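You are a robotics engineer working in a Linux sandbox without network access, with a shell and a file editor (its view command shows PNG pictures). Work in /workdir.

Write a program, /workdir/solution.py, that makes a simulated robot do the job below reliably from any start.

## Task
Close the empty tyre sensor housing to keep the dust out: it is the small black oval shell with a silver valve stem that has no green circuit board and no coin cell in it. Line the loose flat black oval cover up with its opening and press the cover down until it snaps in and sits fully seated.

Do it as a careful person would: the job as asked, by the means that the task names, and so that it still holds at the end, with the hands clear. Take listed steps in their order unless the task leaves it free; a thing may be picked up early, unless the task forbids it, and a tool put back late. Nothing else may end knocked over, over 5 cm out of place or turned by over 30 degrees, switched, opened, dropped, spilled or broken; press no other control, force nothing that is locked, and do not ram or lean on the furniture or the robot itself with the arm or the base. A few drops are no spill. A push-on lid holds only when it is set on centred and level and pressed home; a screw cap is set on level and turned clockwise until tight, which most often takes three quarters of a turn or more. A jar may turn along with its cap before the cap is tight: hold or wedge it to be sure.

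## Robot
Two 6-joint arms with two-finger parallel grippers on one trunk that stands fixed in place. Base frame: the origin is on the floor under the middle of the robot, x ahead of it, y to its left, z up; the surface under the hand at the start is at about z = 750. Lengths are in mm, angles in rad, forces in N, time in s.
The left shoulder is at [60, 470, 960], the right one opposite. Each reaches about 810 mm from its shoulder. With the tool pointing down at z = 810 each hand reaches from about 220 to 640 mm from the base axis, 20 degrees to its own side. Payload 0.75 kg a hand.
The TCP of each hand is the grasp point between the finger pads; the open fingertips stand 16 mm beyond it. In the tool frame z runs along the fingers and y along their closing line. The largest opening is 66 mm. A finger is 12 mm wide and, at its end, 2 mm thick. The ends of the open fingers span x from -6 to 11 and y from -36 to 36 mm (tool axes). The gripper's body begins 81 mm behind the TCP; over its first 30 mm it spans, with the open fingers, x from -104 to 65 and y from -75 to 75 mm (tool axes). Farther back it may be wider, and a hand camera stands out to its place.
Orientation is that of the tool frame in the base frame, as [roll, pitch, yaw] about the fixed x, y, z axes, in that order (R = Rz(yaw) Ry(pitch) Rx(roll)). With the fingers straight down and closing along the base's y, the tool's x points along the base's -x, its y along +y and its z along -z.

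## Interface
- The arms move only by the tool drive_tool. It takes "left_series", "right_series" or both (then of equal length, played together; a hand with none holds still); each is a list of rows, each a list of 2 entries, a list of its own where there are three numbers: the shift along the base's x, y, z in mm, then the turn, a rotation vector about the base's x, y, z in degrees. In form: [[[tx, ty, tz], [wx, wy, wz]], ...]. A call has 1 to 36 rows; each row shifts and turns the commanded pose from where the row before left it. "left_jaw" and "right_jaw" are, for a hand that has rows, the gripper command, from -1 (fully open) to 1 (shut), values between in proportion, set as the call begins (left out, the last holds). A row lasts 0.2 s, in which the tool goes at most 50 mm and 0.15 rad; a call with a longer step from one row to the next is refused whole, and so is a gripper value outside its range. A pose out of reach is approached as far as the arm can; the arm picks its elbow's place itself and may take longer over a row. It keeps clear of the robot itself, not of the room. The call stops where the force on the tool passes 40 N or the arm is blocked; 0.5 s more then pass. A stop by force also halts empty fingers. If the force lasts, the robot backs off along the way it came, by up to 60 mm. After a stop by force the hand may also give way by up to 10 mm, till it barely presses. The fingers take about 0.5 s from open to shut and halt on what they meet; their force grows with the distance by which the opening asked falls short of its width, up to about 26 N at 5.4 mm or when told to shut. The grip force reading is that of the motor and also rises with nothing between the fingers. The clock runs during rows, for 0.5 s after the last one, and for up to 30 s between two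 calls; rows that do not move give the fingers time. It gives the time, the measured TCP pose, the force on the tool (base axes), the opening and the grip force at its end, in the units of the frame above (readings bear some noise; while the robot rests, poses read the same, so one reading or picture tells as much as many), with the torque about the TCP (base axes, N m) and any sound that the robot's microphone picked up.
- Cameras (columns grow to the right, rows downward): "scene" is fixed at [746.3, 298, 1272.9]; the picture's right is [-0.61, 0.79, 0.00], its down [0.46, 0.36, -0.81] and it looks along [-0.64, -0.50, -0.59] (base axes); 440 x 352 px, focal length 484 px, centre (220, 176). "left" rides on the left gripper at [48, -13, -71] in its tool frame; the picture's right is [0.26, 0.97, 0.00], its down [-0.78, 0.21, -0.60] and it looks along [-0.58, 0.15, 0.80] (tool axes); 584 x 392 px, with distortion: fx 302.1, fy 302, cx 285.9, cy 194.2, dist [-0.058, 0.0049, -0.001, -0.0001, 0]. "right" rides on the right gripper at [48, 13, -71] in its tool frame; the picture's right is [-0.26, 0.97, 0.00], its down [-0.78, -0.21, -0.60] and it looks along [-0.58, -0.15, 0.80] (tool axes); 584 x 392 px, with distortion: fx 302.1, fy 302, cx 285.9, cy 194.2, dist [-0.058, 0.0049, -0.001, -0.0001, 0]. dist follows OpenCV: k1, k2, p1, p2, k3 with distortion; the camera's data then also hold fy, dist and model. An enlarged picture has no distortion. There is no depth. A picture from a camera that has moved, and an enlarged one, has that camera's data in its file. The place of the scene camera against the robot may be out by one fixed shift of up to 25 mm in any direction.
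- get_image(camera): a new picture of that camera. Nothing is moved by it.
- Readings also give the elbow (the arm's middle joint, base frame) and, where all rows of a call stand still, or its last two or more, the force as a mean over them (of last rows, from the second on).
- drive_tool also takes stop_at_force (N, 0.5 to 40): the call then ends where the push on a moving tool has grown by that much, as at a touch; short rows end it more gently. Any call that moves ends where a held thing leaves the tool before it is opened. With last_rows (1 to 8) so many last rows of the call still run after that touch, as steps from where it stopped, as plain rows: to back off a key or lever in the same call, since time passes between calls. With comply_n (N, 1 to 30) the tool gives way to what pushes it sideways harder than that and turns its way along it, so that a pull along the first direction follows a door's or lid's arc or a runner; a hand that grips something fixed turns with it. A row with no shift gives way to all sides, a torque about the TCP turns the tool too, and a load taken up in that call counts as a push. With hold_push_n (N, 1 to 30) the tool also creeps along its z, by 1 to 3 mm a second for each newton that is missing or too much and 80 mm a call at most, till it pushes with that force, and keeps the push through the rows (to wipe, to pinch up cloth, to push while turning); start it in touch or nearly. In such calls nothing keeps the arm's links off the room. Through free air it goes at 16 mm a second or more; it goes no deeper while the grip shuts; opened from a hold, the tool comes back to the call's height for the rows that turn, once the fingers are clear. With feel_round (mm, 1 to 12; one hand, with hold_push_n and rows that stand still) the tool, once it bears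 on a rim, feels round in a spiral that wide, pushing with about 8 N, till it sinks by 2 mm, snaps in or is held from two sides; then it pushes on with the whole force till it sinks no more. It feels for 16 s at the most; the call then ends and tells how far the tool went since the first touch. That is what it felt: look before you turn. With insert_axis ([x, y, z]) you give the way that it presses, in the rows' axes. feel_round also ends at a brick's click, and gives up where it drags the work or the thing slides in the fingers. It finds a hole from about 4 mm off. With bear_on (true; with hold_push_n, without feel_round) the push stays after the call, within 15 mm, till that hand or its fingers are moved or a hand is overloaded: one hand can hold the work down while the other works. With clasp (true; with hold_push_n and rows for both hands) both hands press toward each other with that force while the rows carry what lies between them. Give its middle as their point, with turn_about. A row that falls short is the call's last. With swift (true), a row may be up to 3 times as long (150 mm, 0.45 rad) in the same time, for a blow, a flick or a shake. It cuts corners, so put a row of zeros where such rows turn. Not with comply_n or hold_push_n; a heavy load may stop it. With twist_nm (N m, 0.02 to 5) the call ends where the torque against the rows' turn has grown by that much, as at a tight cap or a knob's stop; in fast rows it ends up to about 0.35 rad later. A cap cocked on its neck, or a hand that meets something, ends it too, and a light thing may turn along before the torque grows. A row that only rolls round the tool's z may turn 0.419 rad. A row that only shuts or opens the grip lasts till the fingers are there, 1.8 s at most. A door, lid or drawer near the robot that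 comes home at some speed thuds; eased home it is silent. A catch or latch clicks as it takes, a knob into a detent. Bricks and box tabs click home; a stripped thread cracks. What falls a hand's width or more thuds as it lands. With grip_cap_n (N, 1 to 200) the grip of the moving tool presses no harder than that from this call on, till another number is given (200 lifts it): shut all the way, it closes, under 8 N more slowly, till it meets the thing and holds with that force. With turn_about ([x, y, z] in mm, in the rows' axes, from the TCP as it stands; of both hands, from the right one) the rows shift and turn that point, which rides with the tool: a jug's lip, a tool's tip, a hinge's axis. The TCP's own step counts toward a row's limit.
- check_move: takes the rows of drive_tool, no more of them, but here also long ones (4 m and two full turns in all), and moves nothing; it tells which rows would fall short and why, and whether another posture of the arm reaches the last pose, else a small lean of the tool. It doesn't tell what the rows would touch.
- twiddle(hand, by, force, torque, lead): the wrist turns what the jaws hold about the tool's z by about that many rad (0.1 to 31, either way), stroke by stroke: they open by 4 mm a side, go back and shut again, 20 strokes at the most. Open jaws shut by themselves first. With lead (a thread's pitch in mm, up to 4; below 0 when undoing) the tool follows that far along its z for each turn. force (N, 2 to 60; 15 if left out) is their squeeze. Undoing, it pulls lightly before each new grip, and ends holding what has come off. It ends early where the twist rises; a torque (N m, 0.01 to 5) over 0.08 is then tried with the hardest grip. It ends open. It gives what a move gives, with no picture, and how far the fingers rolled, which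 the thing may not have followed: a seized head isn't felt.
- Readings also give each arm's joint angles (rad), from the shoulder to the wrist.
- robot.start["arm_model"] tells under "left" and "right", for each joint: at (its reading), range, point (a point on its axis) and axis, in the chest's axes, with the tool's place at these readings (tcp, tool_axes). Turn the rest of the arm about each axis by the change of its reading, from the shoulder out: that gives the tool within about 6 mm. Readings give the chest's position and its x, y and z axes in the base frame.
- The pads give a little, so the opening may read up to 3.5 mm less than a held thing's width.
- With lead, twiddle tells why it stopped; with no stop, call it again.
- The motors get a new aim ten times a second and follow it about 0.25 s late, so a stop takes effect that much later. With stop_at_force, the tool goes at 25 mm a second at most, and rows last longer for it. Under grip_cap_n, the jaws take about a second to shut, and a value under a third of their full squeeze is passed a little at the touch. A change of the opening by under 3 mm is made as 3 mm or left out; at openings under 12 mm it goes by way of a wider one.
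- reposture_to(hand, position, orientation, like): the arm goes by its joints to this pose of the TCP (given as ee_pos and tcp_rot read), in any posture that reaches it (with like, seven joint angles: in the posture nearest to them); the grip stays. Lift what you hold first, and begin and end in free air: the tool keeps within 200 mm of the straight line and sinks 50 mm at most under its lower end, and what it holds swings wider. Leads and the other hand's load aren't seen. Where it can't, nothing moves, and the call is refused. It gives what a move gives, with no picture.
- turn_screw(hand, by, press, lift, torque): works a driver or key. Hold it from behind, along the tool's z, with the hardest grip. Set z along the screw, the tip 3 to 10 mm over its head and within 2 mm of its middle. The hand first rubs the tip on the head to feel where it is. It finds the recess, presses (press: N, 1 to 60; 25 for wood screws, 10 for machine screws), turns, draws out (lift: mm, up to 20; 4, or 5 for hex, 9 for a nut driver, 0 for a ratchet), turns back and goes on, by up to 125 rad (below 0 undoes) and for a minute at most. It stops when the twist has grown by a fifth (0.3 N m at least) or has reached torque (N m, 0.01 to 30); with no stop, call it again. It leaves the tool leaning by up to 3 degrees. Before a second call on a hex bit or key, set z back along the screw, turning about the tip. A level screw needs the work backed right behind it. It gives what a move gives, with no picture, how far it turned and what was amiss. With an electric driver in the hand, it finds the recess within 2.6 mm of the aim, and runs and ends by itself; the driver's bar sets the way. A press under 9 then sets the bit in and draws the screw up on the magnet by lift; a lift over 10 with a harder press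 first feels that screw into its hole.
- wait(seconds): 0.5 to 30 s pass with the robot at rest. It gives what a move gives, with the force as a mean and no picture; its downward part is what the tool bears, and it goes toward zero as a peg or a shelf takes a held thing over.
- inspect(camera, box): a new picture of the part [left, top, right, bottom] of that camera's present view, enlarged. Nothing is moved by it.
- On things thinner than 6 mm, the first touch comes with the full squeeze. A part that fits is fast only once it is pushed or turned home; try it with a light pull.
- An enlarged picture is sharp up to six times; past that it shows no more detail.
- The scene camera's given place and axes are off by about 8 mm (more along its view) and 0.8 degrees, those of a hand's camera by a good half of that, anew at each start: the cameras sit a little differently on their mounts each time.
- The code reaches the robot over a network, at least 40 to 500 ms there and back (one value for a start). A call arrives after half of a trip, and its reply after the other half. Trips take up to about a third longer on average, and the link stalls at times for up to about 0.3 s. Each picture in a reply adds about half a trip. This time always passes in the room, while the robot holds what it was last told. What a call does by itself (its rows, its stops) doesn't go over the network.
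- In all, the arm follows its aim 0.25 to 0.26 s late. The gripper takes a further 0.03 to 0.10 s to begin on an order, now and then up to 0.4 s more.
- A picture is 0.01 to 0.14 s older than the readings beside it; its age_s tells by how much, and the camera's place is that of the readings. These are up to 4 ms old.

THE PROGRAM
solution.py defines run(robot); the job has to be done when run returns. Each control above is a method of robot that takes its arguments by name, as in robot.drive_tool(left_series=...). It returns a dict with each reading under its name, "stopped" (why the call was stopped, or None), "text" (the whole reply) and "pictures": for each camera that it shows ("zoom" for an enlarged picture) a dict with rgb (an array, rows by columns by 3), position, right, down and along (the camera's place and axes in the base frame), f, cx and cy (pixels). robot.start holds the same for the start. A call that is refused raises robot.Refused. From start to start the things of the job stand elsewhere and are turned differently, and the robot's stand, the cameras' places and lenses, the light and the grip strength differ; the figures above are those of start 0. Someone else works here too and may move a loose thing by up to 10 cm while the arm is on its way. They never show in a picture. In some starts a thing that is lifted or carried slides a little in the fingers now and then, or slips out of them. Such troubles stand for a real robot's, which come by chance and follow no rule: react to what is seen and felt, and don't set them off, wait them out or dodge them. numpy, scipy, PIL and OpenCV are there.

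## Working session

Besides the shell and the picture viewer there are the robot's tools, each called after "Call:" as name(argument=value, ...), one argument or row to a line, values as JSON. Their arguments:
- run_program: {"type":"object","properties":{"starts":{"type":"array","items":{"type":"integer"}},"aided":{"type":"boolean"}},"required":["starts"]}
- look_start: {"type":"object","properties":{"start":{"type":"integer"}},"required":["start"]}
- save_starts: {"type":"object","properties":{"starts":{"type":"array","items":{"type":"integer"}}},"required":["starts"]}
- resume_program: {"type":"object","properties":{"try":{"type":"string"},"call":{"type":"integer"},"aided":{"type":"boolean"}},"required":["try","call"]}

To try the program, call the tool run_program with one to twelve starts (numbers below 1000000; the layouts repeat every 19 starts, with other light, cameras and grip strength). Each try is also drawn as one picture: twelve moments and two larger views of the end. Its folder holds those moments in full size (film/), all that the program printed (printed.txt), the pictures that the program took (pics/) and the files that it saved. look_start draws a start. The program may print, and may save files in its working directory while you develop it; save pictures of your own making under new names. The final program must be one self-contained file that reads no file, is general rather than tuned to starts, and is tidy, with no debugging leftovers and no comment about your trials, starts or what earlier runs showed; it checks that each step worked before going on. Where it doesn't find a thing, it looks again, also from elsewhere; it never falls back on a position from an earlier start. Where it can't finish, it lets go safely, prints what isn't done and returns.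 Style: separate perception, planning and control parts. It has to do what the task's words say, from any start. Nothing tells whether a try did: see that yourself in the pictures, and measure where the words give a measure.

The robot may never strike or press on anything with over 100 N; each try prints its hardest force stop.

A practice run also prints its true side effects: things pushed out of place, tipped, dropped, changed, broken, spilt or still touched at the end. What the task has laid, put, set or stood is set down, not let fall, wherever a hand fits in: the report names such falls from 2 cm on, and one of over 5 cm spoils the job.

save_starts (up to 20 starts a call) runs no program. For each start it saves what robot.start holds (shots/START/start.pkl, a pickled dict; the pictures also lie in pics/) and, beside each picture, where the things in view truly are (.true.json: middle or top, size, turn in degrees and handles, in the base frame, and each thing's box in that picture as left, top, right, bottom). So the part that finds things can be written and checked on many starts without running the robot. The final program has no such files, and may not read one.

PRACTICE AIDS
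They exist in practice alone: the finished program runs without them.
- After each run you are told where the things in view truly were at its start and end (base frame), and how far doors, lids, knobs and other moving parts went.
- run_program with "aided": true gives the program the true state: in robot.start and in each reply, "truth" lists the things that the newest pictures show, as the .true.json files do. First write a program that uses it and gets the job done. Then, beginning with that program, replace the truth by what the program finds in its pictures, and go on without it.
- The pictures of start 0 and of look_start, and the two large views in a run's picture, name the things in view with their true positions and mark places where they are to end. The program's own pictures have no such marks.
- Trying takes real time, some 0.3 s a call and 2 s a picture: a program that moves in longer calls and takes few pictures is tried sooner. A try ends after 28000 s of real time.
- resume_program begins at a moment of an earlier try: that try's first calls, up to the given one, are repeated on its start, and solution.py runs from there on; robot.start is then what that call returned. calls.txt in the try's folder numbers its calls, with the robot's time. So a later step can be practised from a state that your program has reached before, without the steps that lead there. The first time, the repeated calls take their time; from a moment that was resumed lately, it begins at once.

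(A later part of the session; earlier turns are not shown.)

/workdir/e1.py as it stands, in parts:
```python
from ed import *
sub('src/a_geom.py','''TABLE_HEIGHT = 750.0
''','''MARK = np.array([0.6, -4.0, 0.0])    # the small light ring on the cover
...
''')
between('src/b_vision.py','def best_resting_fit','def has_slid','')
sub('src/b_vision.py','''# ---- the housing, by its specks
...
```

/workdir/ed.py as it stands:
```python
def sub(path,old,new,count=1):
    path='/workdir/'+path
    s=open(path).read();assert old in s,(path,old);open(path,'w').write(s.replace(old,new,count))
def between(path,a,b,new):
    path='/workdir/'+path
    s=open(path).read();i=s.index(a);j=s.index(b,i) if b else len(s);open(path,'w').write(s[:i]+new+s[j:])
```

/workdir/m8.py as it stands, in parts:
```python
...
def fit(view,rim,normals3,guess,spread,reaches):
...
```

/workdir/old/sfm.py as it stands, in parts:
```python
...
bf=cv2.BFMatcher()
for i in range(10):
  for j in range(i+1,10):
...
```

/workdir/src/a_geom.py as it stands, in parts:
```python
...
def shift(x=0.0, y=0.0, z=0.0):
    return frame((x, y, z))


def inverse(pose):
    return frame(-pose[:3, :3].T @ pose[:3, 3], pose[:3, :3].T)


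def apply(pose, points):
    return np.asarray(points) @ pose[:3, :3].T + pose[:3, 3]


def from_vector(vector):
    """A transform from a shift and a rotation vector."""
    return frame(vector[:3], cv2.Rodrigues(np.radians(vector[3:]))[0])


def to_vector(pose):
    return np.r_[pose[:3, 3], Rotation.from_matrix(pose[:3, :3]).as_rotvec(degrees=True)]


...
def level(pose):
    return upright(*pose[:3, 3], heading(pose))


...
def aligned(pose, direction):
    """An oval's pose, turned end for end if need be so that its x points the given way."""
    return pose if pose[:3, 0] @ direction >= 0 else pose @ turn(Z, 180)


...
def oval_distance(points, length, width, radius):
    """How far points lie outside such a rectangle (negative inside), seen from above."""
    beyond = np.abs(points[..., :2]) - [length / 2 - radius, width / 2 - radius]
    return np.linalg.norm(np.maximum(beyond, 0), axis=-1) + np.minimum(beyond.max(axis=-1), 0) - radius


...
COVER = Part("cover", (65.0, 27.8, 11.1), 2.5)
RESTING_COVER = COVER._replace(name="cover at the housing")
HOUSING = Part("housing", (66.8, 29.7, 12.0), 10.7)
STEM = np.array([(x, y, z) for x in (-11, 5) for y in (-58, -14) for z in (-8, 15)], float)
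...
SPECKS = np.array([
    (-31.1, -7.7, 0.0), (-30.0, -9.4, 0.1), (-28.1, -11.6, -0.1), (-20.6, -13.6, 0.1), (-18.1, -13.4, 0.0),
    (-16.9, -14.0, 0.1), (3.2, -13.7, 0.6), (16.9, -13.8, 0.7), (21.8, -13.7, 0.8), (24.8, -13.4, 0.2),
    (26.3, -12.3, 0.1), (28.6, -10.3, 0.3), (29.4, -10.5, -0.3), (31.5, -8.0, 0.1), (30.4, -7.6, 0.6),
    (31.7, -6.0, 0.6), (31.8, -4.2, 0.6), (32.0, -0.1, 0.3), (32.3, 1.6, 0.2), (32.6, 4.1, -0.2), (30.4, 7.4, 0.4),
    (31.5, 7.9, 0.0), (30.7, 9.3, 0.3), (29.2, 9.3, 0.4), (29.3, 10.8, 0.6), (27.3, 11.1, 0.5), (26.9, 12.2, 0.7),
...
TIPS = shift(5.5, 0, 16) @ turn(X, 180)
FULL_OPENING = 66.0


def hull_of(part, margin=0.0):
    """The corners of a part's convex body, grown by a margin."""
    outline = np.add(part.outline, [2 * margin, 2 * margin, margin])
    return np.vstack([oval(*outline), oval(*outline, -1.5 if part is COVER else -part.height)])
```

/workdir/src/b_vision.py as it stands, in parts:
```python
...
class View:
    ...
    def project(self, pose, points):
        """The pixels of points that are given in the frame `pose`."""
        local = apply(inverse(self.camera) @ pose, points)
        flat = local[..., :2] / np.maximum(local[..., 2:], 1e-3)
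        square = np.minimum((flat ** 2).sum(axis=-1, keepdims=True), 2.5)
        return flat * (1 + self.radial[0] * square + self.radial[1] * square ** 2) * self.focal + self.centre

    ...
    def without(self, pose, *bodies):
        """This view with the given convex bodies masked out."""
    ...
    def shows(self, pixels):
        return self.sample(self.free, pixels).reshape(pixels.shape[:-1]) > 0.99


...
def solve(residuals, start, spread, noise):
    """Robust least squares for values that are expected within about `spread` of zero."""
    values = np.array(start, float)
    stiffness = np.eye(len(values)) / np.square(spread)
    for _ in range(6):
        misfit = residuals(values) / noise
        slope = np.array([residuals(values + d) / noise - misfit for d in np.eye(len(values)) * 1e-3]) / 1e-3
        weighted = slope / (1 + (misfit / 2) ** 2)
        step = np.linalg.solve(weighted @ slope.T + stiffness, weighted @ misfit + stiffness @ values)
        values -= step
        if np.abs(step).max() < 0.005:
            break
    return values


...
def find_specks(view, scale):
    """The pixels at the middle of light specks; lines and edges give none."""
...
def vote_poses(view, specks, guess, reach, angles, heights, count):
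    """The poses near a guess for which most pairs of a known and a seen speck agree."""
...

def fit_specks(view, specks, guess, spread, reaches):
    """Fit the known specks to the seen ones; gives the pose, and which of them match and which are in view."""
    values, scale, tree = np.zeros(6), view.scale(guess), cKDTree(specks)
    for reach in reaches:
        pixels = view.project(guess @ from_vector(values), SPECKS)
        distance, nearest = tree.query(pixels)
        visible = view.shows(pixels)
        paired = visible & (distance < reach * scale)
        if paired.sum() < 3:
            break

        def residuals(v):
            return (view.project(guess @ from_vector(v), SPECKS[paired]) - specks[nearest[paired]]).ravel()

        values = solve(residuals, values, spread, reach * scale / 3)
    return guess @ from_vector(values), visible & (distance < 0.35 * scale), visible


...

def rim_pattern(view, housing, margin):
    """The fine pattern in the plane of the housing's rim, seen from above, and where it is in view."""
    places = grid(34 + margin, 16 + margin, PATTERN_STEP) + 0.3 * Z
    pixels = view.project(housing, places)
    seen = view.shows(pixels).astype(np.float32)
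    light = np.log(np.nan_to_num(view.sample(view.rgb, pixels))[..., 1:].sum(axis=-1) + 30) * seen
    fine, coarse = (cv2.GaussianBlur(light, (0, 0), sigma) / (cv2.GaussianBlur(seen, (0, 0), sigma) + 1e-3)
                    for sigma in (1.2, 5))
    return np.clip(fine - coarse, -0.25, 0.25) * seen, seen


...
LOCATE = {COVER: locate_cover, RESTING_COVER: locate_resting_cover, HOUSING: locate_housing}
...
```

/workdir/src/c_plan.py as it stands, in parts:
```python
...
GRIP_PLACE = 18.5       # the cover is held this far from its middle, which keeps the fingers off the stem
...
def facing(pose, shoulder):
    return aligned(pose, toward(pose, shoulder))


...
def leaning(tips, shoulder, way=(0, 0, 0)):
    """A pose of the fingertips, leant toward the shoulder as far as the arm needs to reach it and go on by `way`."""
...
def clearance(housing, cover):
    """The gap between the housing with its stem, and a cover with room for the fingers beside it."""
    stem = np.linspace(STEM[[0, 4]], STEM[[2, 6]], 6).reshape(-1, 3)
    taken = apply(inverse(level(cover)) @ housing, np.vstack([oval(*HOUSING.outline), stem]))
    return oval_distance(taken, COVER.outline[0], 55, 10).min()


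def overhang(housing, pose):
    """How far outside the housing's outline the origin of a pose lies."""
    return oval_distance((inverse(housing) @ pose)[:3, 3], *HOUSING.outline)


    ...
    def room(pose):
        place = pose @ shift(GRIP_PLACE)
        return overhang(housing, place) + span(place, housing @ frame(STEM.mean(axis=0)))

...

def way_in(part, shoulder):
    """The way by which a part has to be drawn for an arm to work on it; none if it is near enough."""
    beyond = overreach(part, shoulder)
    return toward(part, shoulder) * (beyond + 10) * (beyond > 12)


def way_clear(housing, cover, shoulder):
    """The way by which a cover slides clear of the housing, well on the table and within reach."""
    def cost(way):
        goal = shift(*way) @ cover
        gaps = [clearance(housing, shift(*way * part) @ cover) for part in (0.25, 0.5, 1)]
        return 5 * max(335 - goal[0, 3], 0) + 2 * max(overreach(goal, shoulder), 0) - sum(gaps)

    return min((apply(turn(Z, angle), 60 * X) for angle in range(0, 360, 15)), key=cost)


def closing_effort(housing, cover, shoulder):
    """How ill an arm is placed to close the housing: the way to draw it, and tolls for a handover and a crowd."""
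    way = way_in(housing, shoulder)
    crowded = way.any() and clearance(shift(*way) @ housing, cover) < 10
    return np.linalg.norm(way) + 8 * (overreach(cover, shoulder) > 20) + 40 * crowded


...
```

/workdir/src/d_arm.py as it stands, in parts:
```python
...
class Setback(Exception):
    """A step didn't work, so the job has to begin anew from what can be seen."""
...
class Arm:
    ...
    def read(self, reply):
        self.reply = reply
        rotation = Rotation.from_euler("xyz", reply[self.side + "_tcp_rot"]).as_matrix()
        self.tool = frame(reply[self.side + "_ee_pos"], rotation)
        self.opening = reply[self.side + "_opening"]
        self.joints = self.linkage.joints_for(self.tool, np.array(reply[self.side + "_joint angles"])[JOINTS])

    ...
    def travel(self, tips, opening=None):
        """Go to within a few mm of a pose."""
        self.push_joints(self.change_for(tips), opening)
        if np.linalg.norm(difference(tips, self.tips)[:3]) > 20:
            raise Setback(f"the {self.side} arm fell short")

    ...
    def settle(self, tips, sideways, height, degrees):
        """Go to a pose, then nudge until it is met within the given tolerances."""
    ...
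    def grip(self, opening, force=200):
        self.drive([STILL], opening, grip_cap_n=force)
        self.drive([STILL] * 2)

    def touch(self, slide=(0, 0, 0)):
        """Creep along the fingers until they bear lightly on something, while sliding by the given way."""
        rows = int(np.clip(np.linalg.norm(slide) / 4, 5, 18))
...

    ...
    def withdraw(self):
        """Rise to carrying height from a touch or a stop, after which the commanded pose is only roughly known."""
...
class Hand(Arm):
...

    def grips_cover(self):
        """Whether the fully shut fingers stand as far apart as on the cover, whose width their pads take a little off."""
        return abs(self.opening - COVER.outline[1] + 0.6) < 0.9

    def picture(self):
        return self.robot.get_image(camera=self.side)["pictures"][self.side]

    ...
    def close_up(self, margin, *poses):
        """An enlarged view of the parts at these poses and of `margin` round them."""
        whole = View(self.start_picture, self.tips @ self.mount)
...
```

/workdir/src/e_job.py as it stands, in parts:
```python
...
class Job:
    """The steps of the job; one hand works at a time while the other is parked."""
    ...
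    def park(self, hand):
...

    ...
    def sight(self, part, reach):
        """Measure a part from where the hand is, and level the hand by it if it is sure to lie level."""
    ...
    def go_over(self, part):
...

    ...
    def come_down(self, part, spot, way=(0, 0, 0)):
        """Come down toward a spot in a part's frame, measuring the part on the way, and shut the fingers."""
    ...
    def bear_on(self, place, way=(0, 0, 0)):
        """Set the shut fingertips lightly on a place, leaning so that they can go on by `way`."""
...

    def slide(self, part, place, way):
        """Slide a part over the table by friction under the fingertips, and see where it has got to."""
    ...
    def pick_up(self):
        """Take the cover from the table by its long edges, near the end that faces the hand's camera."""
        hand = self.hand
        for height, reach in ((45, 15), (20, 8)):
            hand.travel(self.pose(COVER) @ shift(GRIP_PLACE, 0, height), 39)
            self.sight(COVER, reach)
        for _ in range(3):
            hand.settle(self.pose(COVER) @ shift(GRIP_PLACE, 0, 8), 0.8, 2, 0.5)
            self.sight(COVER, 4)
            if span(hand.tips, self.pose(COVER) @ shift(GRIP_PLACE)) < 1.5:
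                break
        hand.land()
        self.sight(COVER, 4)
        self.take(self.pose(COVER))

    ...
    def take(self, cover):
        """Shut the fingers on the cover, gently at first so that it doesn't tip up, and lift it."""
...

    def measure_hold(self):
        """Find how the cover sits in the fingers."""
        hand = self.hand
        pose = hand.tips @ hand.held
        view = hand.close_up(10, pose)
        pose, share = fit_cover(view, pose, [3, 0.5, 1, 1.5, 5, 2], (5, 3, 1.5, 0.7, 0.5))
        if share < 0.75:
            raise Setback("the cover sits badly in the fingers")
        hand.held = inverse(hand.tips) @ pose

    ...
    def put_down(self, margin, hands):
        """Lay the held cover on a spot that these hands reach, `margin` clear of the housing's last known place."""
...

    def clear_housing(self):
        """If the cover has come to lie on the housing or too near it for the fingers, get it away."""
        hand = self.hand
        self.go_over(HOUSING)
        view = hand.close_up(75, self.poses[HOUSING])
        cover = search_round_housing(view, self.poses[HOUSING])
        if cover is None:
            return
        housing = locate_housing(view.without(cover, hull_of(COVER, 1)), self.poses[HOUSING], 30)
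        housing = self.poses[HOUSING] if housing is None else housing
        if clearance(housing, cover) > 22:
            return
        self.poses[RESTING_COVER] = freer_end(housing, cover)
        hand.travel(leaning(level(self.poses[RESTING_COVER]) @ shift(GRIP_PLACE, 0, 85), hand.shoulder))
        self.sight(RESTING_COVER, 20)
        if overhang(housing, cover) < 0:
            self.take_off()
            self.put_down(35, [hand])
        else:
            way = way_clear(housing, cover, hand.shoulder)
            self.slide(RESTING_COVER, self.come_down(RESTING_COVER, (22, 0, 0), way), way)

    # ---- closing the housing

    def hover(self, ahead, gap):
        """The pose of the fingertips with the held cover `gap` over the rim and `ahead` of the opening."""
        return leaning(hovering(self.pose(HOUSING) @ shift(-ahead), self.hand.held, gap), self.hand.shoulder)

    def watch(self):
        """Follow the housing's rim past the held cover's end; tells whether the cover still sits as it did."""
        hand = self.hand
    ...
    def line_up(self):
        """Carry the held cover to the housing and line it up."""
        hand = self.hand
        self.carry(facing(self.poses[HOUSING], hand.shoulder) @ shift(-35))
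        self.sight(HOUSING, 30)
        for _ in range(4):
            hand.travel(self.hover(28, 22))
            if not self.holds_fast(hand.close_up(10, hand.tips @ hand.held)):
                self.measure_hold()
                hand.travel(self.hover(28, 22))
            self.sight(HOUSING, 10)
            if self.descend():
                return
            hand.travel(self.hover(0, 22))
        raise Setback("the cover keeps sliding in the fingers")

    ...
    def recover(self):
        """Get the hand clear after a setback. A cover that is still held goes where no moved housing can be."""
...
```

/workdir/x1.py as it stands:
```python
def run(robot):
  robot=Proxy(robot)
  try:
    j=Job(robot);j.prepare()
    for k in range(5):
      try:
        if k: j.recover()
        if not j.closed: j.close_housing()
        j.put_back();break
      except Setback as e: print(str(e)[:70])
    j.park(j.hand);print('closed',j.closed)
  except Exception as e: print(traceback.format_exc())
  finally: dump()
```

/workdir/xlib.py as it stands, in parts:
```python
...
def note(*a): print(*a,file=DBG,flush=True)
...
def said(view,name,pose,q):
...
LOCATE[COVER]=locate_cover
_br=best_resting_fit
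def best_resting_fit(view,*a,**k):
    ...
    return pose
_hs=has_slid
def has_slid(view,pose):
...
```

```bash
cd /workdir && cat > e2.py <<'E'
from ed import *
sub('src/b_vision.py','''def rim_pattern(''','''def locate_covered_housing(view, cover, guess):
    """The housing's pose by the specks that a cover leaves in sight; where too few show, it lies right under it."""
    pose, matched, visible = match_housing(view.without(cover, hull_of(COVER, 0.5)), guess, 25, range(-15, 16, 3), (-7, 0, 7), 3)
    if matched.sum() >= max(7, 0.38 * visible.sum()):
        return level(pose)
    return aligned(level(cover), guess[:3, 0]) @ shift(z=-COVER.height)


def rim_pattern(''')
between('src/b_vision.py','def fit_specks','def locate_covered_housing','''def fit_specks(view, specks, guess, play):
    """Fit the known specks to the seen ones; gives the pose, and which of them match and which are in view.

    `play` tells how far the guess may be off in tilt; its height may be off by a little more.
    """
    values, scale, tree = np.zeros(6), view.scale(guess), cKDTree(specks)
    for reach in (1.2, 1.2, 0.9, 0.9, 0.6, 0.5, 0.5):
        pixels = view.project(guess @ from_vector(values), SPECKS)
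        distance, nearest = tree.query(pixels)
        visible = view.shows(pixels)
        paired = visible & (distance < reach * scale)
        if paired.sum() < 3:
            break

        def residuals(v):
            return (view.project(guess @ from_vector(v), SPECKS[paired]) - specks[nearest[paired]]).ravel()

        values = solve(residuals, values, np.array([3, 3, 1.6 * play, play, play, 3]), reach * scale / 3)
    return guess @ from_vector(values), visible & (distance < 0.35 * scale), visible


def match_housing(view, guess, reach, angles, heights, play):
    """The best of several fits of the housing's specks."""
    specks = find_specks(view, view.scale(guess))
    if len(specks) < 3:
        return guess, np.zeros(len(SPECKS), bool), np.ones(len(SPECKS), bool)
    starts = vote_poses(view, specks, guess, reach, angles, heights, 6)
    return max((fit_specks(view, specks, start, play) for start in starts), key=lambda fit: fit[1].sum())


def locate_housing(view, guess, reach):
    """The empty housing's pose from a guess that is off by up to `reach` and may be end for end, or None."""
    pose, matched, visible = match_housing(view, guess, reach, np.r_[-15:16:3, 165:196:3], (-14, -7, 0, 7, 14), 5)
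    on_floor = matched & (SPECKS[:, 2] < -4)
    return pose if matched.sum() >= max(22, 0.33 * visible.sum()) and on_floor.sum() >= 4 else None


''')
between('src/c_plan.py','def overhang','def way_in','''def finger_room(housing, pose):
    """How far the housing and its stem stay from the ground that the fingers sweep as they shut at a pose."""
    swept = apply(inverse(housing) @ pose, [(x, y, 0) for x in (-6, 0, 6) for y in (-26, -20, -14, 14, 20, 26)])
    from_stem = oval_distance(swept - STEM.mean(axis=0), *np.ptp(STEM, axis=0)[:2], 0) - 3
    return min(oval_distance(swept, *HOUSING.outline).min(), from_stem.min())


def grip_place(housing, cover):
    """How far along a cover that lies on or by the housing the fingers can take it; None if they have no room."""
    place = max(range(-22, 23, 2), key=lambda x: min(finger_room(housing, cover @ shift(x)), 10) - 0.05 * abs(x))
    below = inverse(cover) @ housing
    if finger_room(housing, cover @ shift(place)) > 3:
        return place
    if oval_distance(inverse(below)[:3, 3], *HOUSING.outline) > 0:
        return None
    in_line = abs(below[1, 0]) < 0.25
    return below[0, 3] - np.copysign(GRIP_PLACE, below[0, 3]) if in_line else place


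def shove(housing, cover):
    """For a cover alongside the housing, the spot behind it and the way by which to push it past the housing's end."""
    along, across = -np.sign((inverse(cover) @ housing)[:2, 3])
    return (-41 * along, 5 * across, 0), 45 * along * cover[:3, 0]


''')
between('src/c_plan.py','def way_clear','def closing_effort','')
between('src/d_arm.py','    def grips_cover','    def picture','''    def pinch(self):
        """Shut the fingers, gently at first so that a flat thing doesn't tip up; gives by how much it is wider than the cover."""
        for _ in range(3):
            self.grip(0, 7)
            if self.opening < COVER.outline[1] + 1:
                break
        if self.opening < HOUSING.outline[1] + 2:
            self.grip(0)
        return self.opening + PAD_GIVE - COVER.outline[1]

''')
sub('src/a_geom.py','FULL_OPENING = 66.0\n','FULL_OPENING = 66.0\nPAD_GIVE = 0.6    # the opening reads this much less than the width of a firmly held thing\n')
between('src/e_job.py','''        self.take(self.pose(COVER))''','    def measure_hold','''        if abs(hand.pinch()) > 0.9:
            hand.grip(36, 7)
            raise Setback("the fingers missed the cover")
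        self.lift(self.pose(COVER))
        self.measure_hold()

    def take_off(self, place):
        """Take the cover from on or by the housing. Fingers that shut on the housing climb until they clear its rim."""
        hand = self.hand
        for height, reach in ((60, 20), (32, 10)):
            hand.travel(leaning(level(self.pose(RESTING_COVER)) @ shift(place, 0, height), hand.shoulder), 40)
            self.sight(RESTING_COVER, reach)
        self.bear_on(level(self.pose(RESTING_COVER)) @ shift(place))
        hand.touch()
        excess = hand.pinch()
        over_rim = shift(z=HOUSING.height) @ hand.tips
        for _ in range(5):
            if excess < 0.9:
                break
            hand.grip(36, 7)
            hand.withdraw()
            hand.settle(shift(z=4) @ over_rim, 1.2, 2, 1.5)
            hand.settle(over_rim, 1.2, 0.3, 1.5)
            excess = hand.pinch()
            over_rim = shift(z=0.6) @ over_rim
        if not -5 < excess < 0.9:
            hand.grip(36, 7)
            raise Setback("the fingers missed the cover at the housing")
        self.lift(self.pose(RESTING_COVER))

    def lift(self, cover):
        hand = self.hand
        hand.held = shift((inverse(hand.tips) @ cover)[0, 3], 0, 2)
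        hand.withdraw()

''')
between('src/e_job.py','    def clear_housing','    # ---- closing the housing','''    def clear_housing(self):
        """If the cover has come to lie on the housing or too near it, get it away."""
        hand = self.hand
        for _ in range(3):
            self.go_over(HOUSING)
            view = hand.close_up(75, self.poses[HOUSING])
            cover = locate_resting_cover(view, self.poses[HOUSING], 75)
            if cover is None:
                return
            housing = self.poses[HOUSING] = locate_covered_housing(view, cover, self.poses[HOUSING])
            if clearance(housing, cover) > 22:
                return
            cover = self.poses[RESTING_COVER] = facing(level(cover), hand.shoulder)
            hand.travel(leaning(cover @ shift(z=85), hand.shoulder))
            self.sight(RESTING_COVER, 30)
            place = grip_place(housing, cover)
            if place is not None:
                self.take_off(place)
                self.put_down(35, [hand])
                return
            spot, way = shove(housing, cover)
            self.slide(RESTING_COVER, self.come_down(RESTING_COVER, spot, way), way)

''')
open('src/f_run.py','w').write('''

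def run(robot):
    job, trouble = Job(robot), None
    for step in [job.prepare] + [job.finish] * ATTEMPTS + [job.leave] * 3:
        pass
''') if 0 else None
s=open('xlib.py').read()
i=s.index('_br=best_resting_fit');j=s.index('_hs=has_slid')
s=s[:i]+'''_br=locate_resting_cover
def locate_resting_cover(view,*a,**k):
    pose=_br(view,*a,**k)
    if pose is None: note(f'[{view.index}] no resting cover')
    else: said(view,'cover',pose,'mark')
    return pose
LOCATE[RESTING_COVER]=locate_resting_cover
_gp=grip_place
def grip_place(h,c):
    p=_gp(h,c);note('    grip_place',p,to_vector(inverse(h)@c),p is not None and finger_room(h,c@shift(p)));return p
'''+s[j:]
open('xlib.py','w').write(s)
s=open('x8.py').read()
s=s.replace("""    j.park(j.hand);print""","""    else: j.recover()
    j.park(j.hand);print""").replace('range(4)','range(6)')
open('x8.py','w').write(s)
s=open('x1.py').read()
s=s.replace("""    j.park(j.hand);print""","""    else: j.recover()
    j.park(j.hand);print""").replace('range(5)','range(10)')
open('x1.py','w').write(s)
E
python3 e2.py && ./mk.sh xlib.py x8.py && python3 -c "import ast;ast.parse(open('solution.py').read())" && python3 t29.py | head -3
```

```text
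0: 20 none | 32 noH | 33 noH | 34 noH | 35 noH | 36 noH | 
1: 17 [ 1 -1  5  1] | 22 [ 1 -1  5  1] | 31 [ 1 -1  5  1] | 
3: 22 noH | 23 noH | 24 noH | 25 noH | 26 noH | 27 noH | 78 noH | 
```

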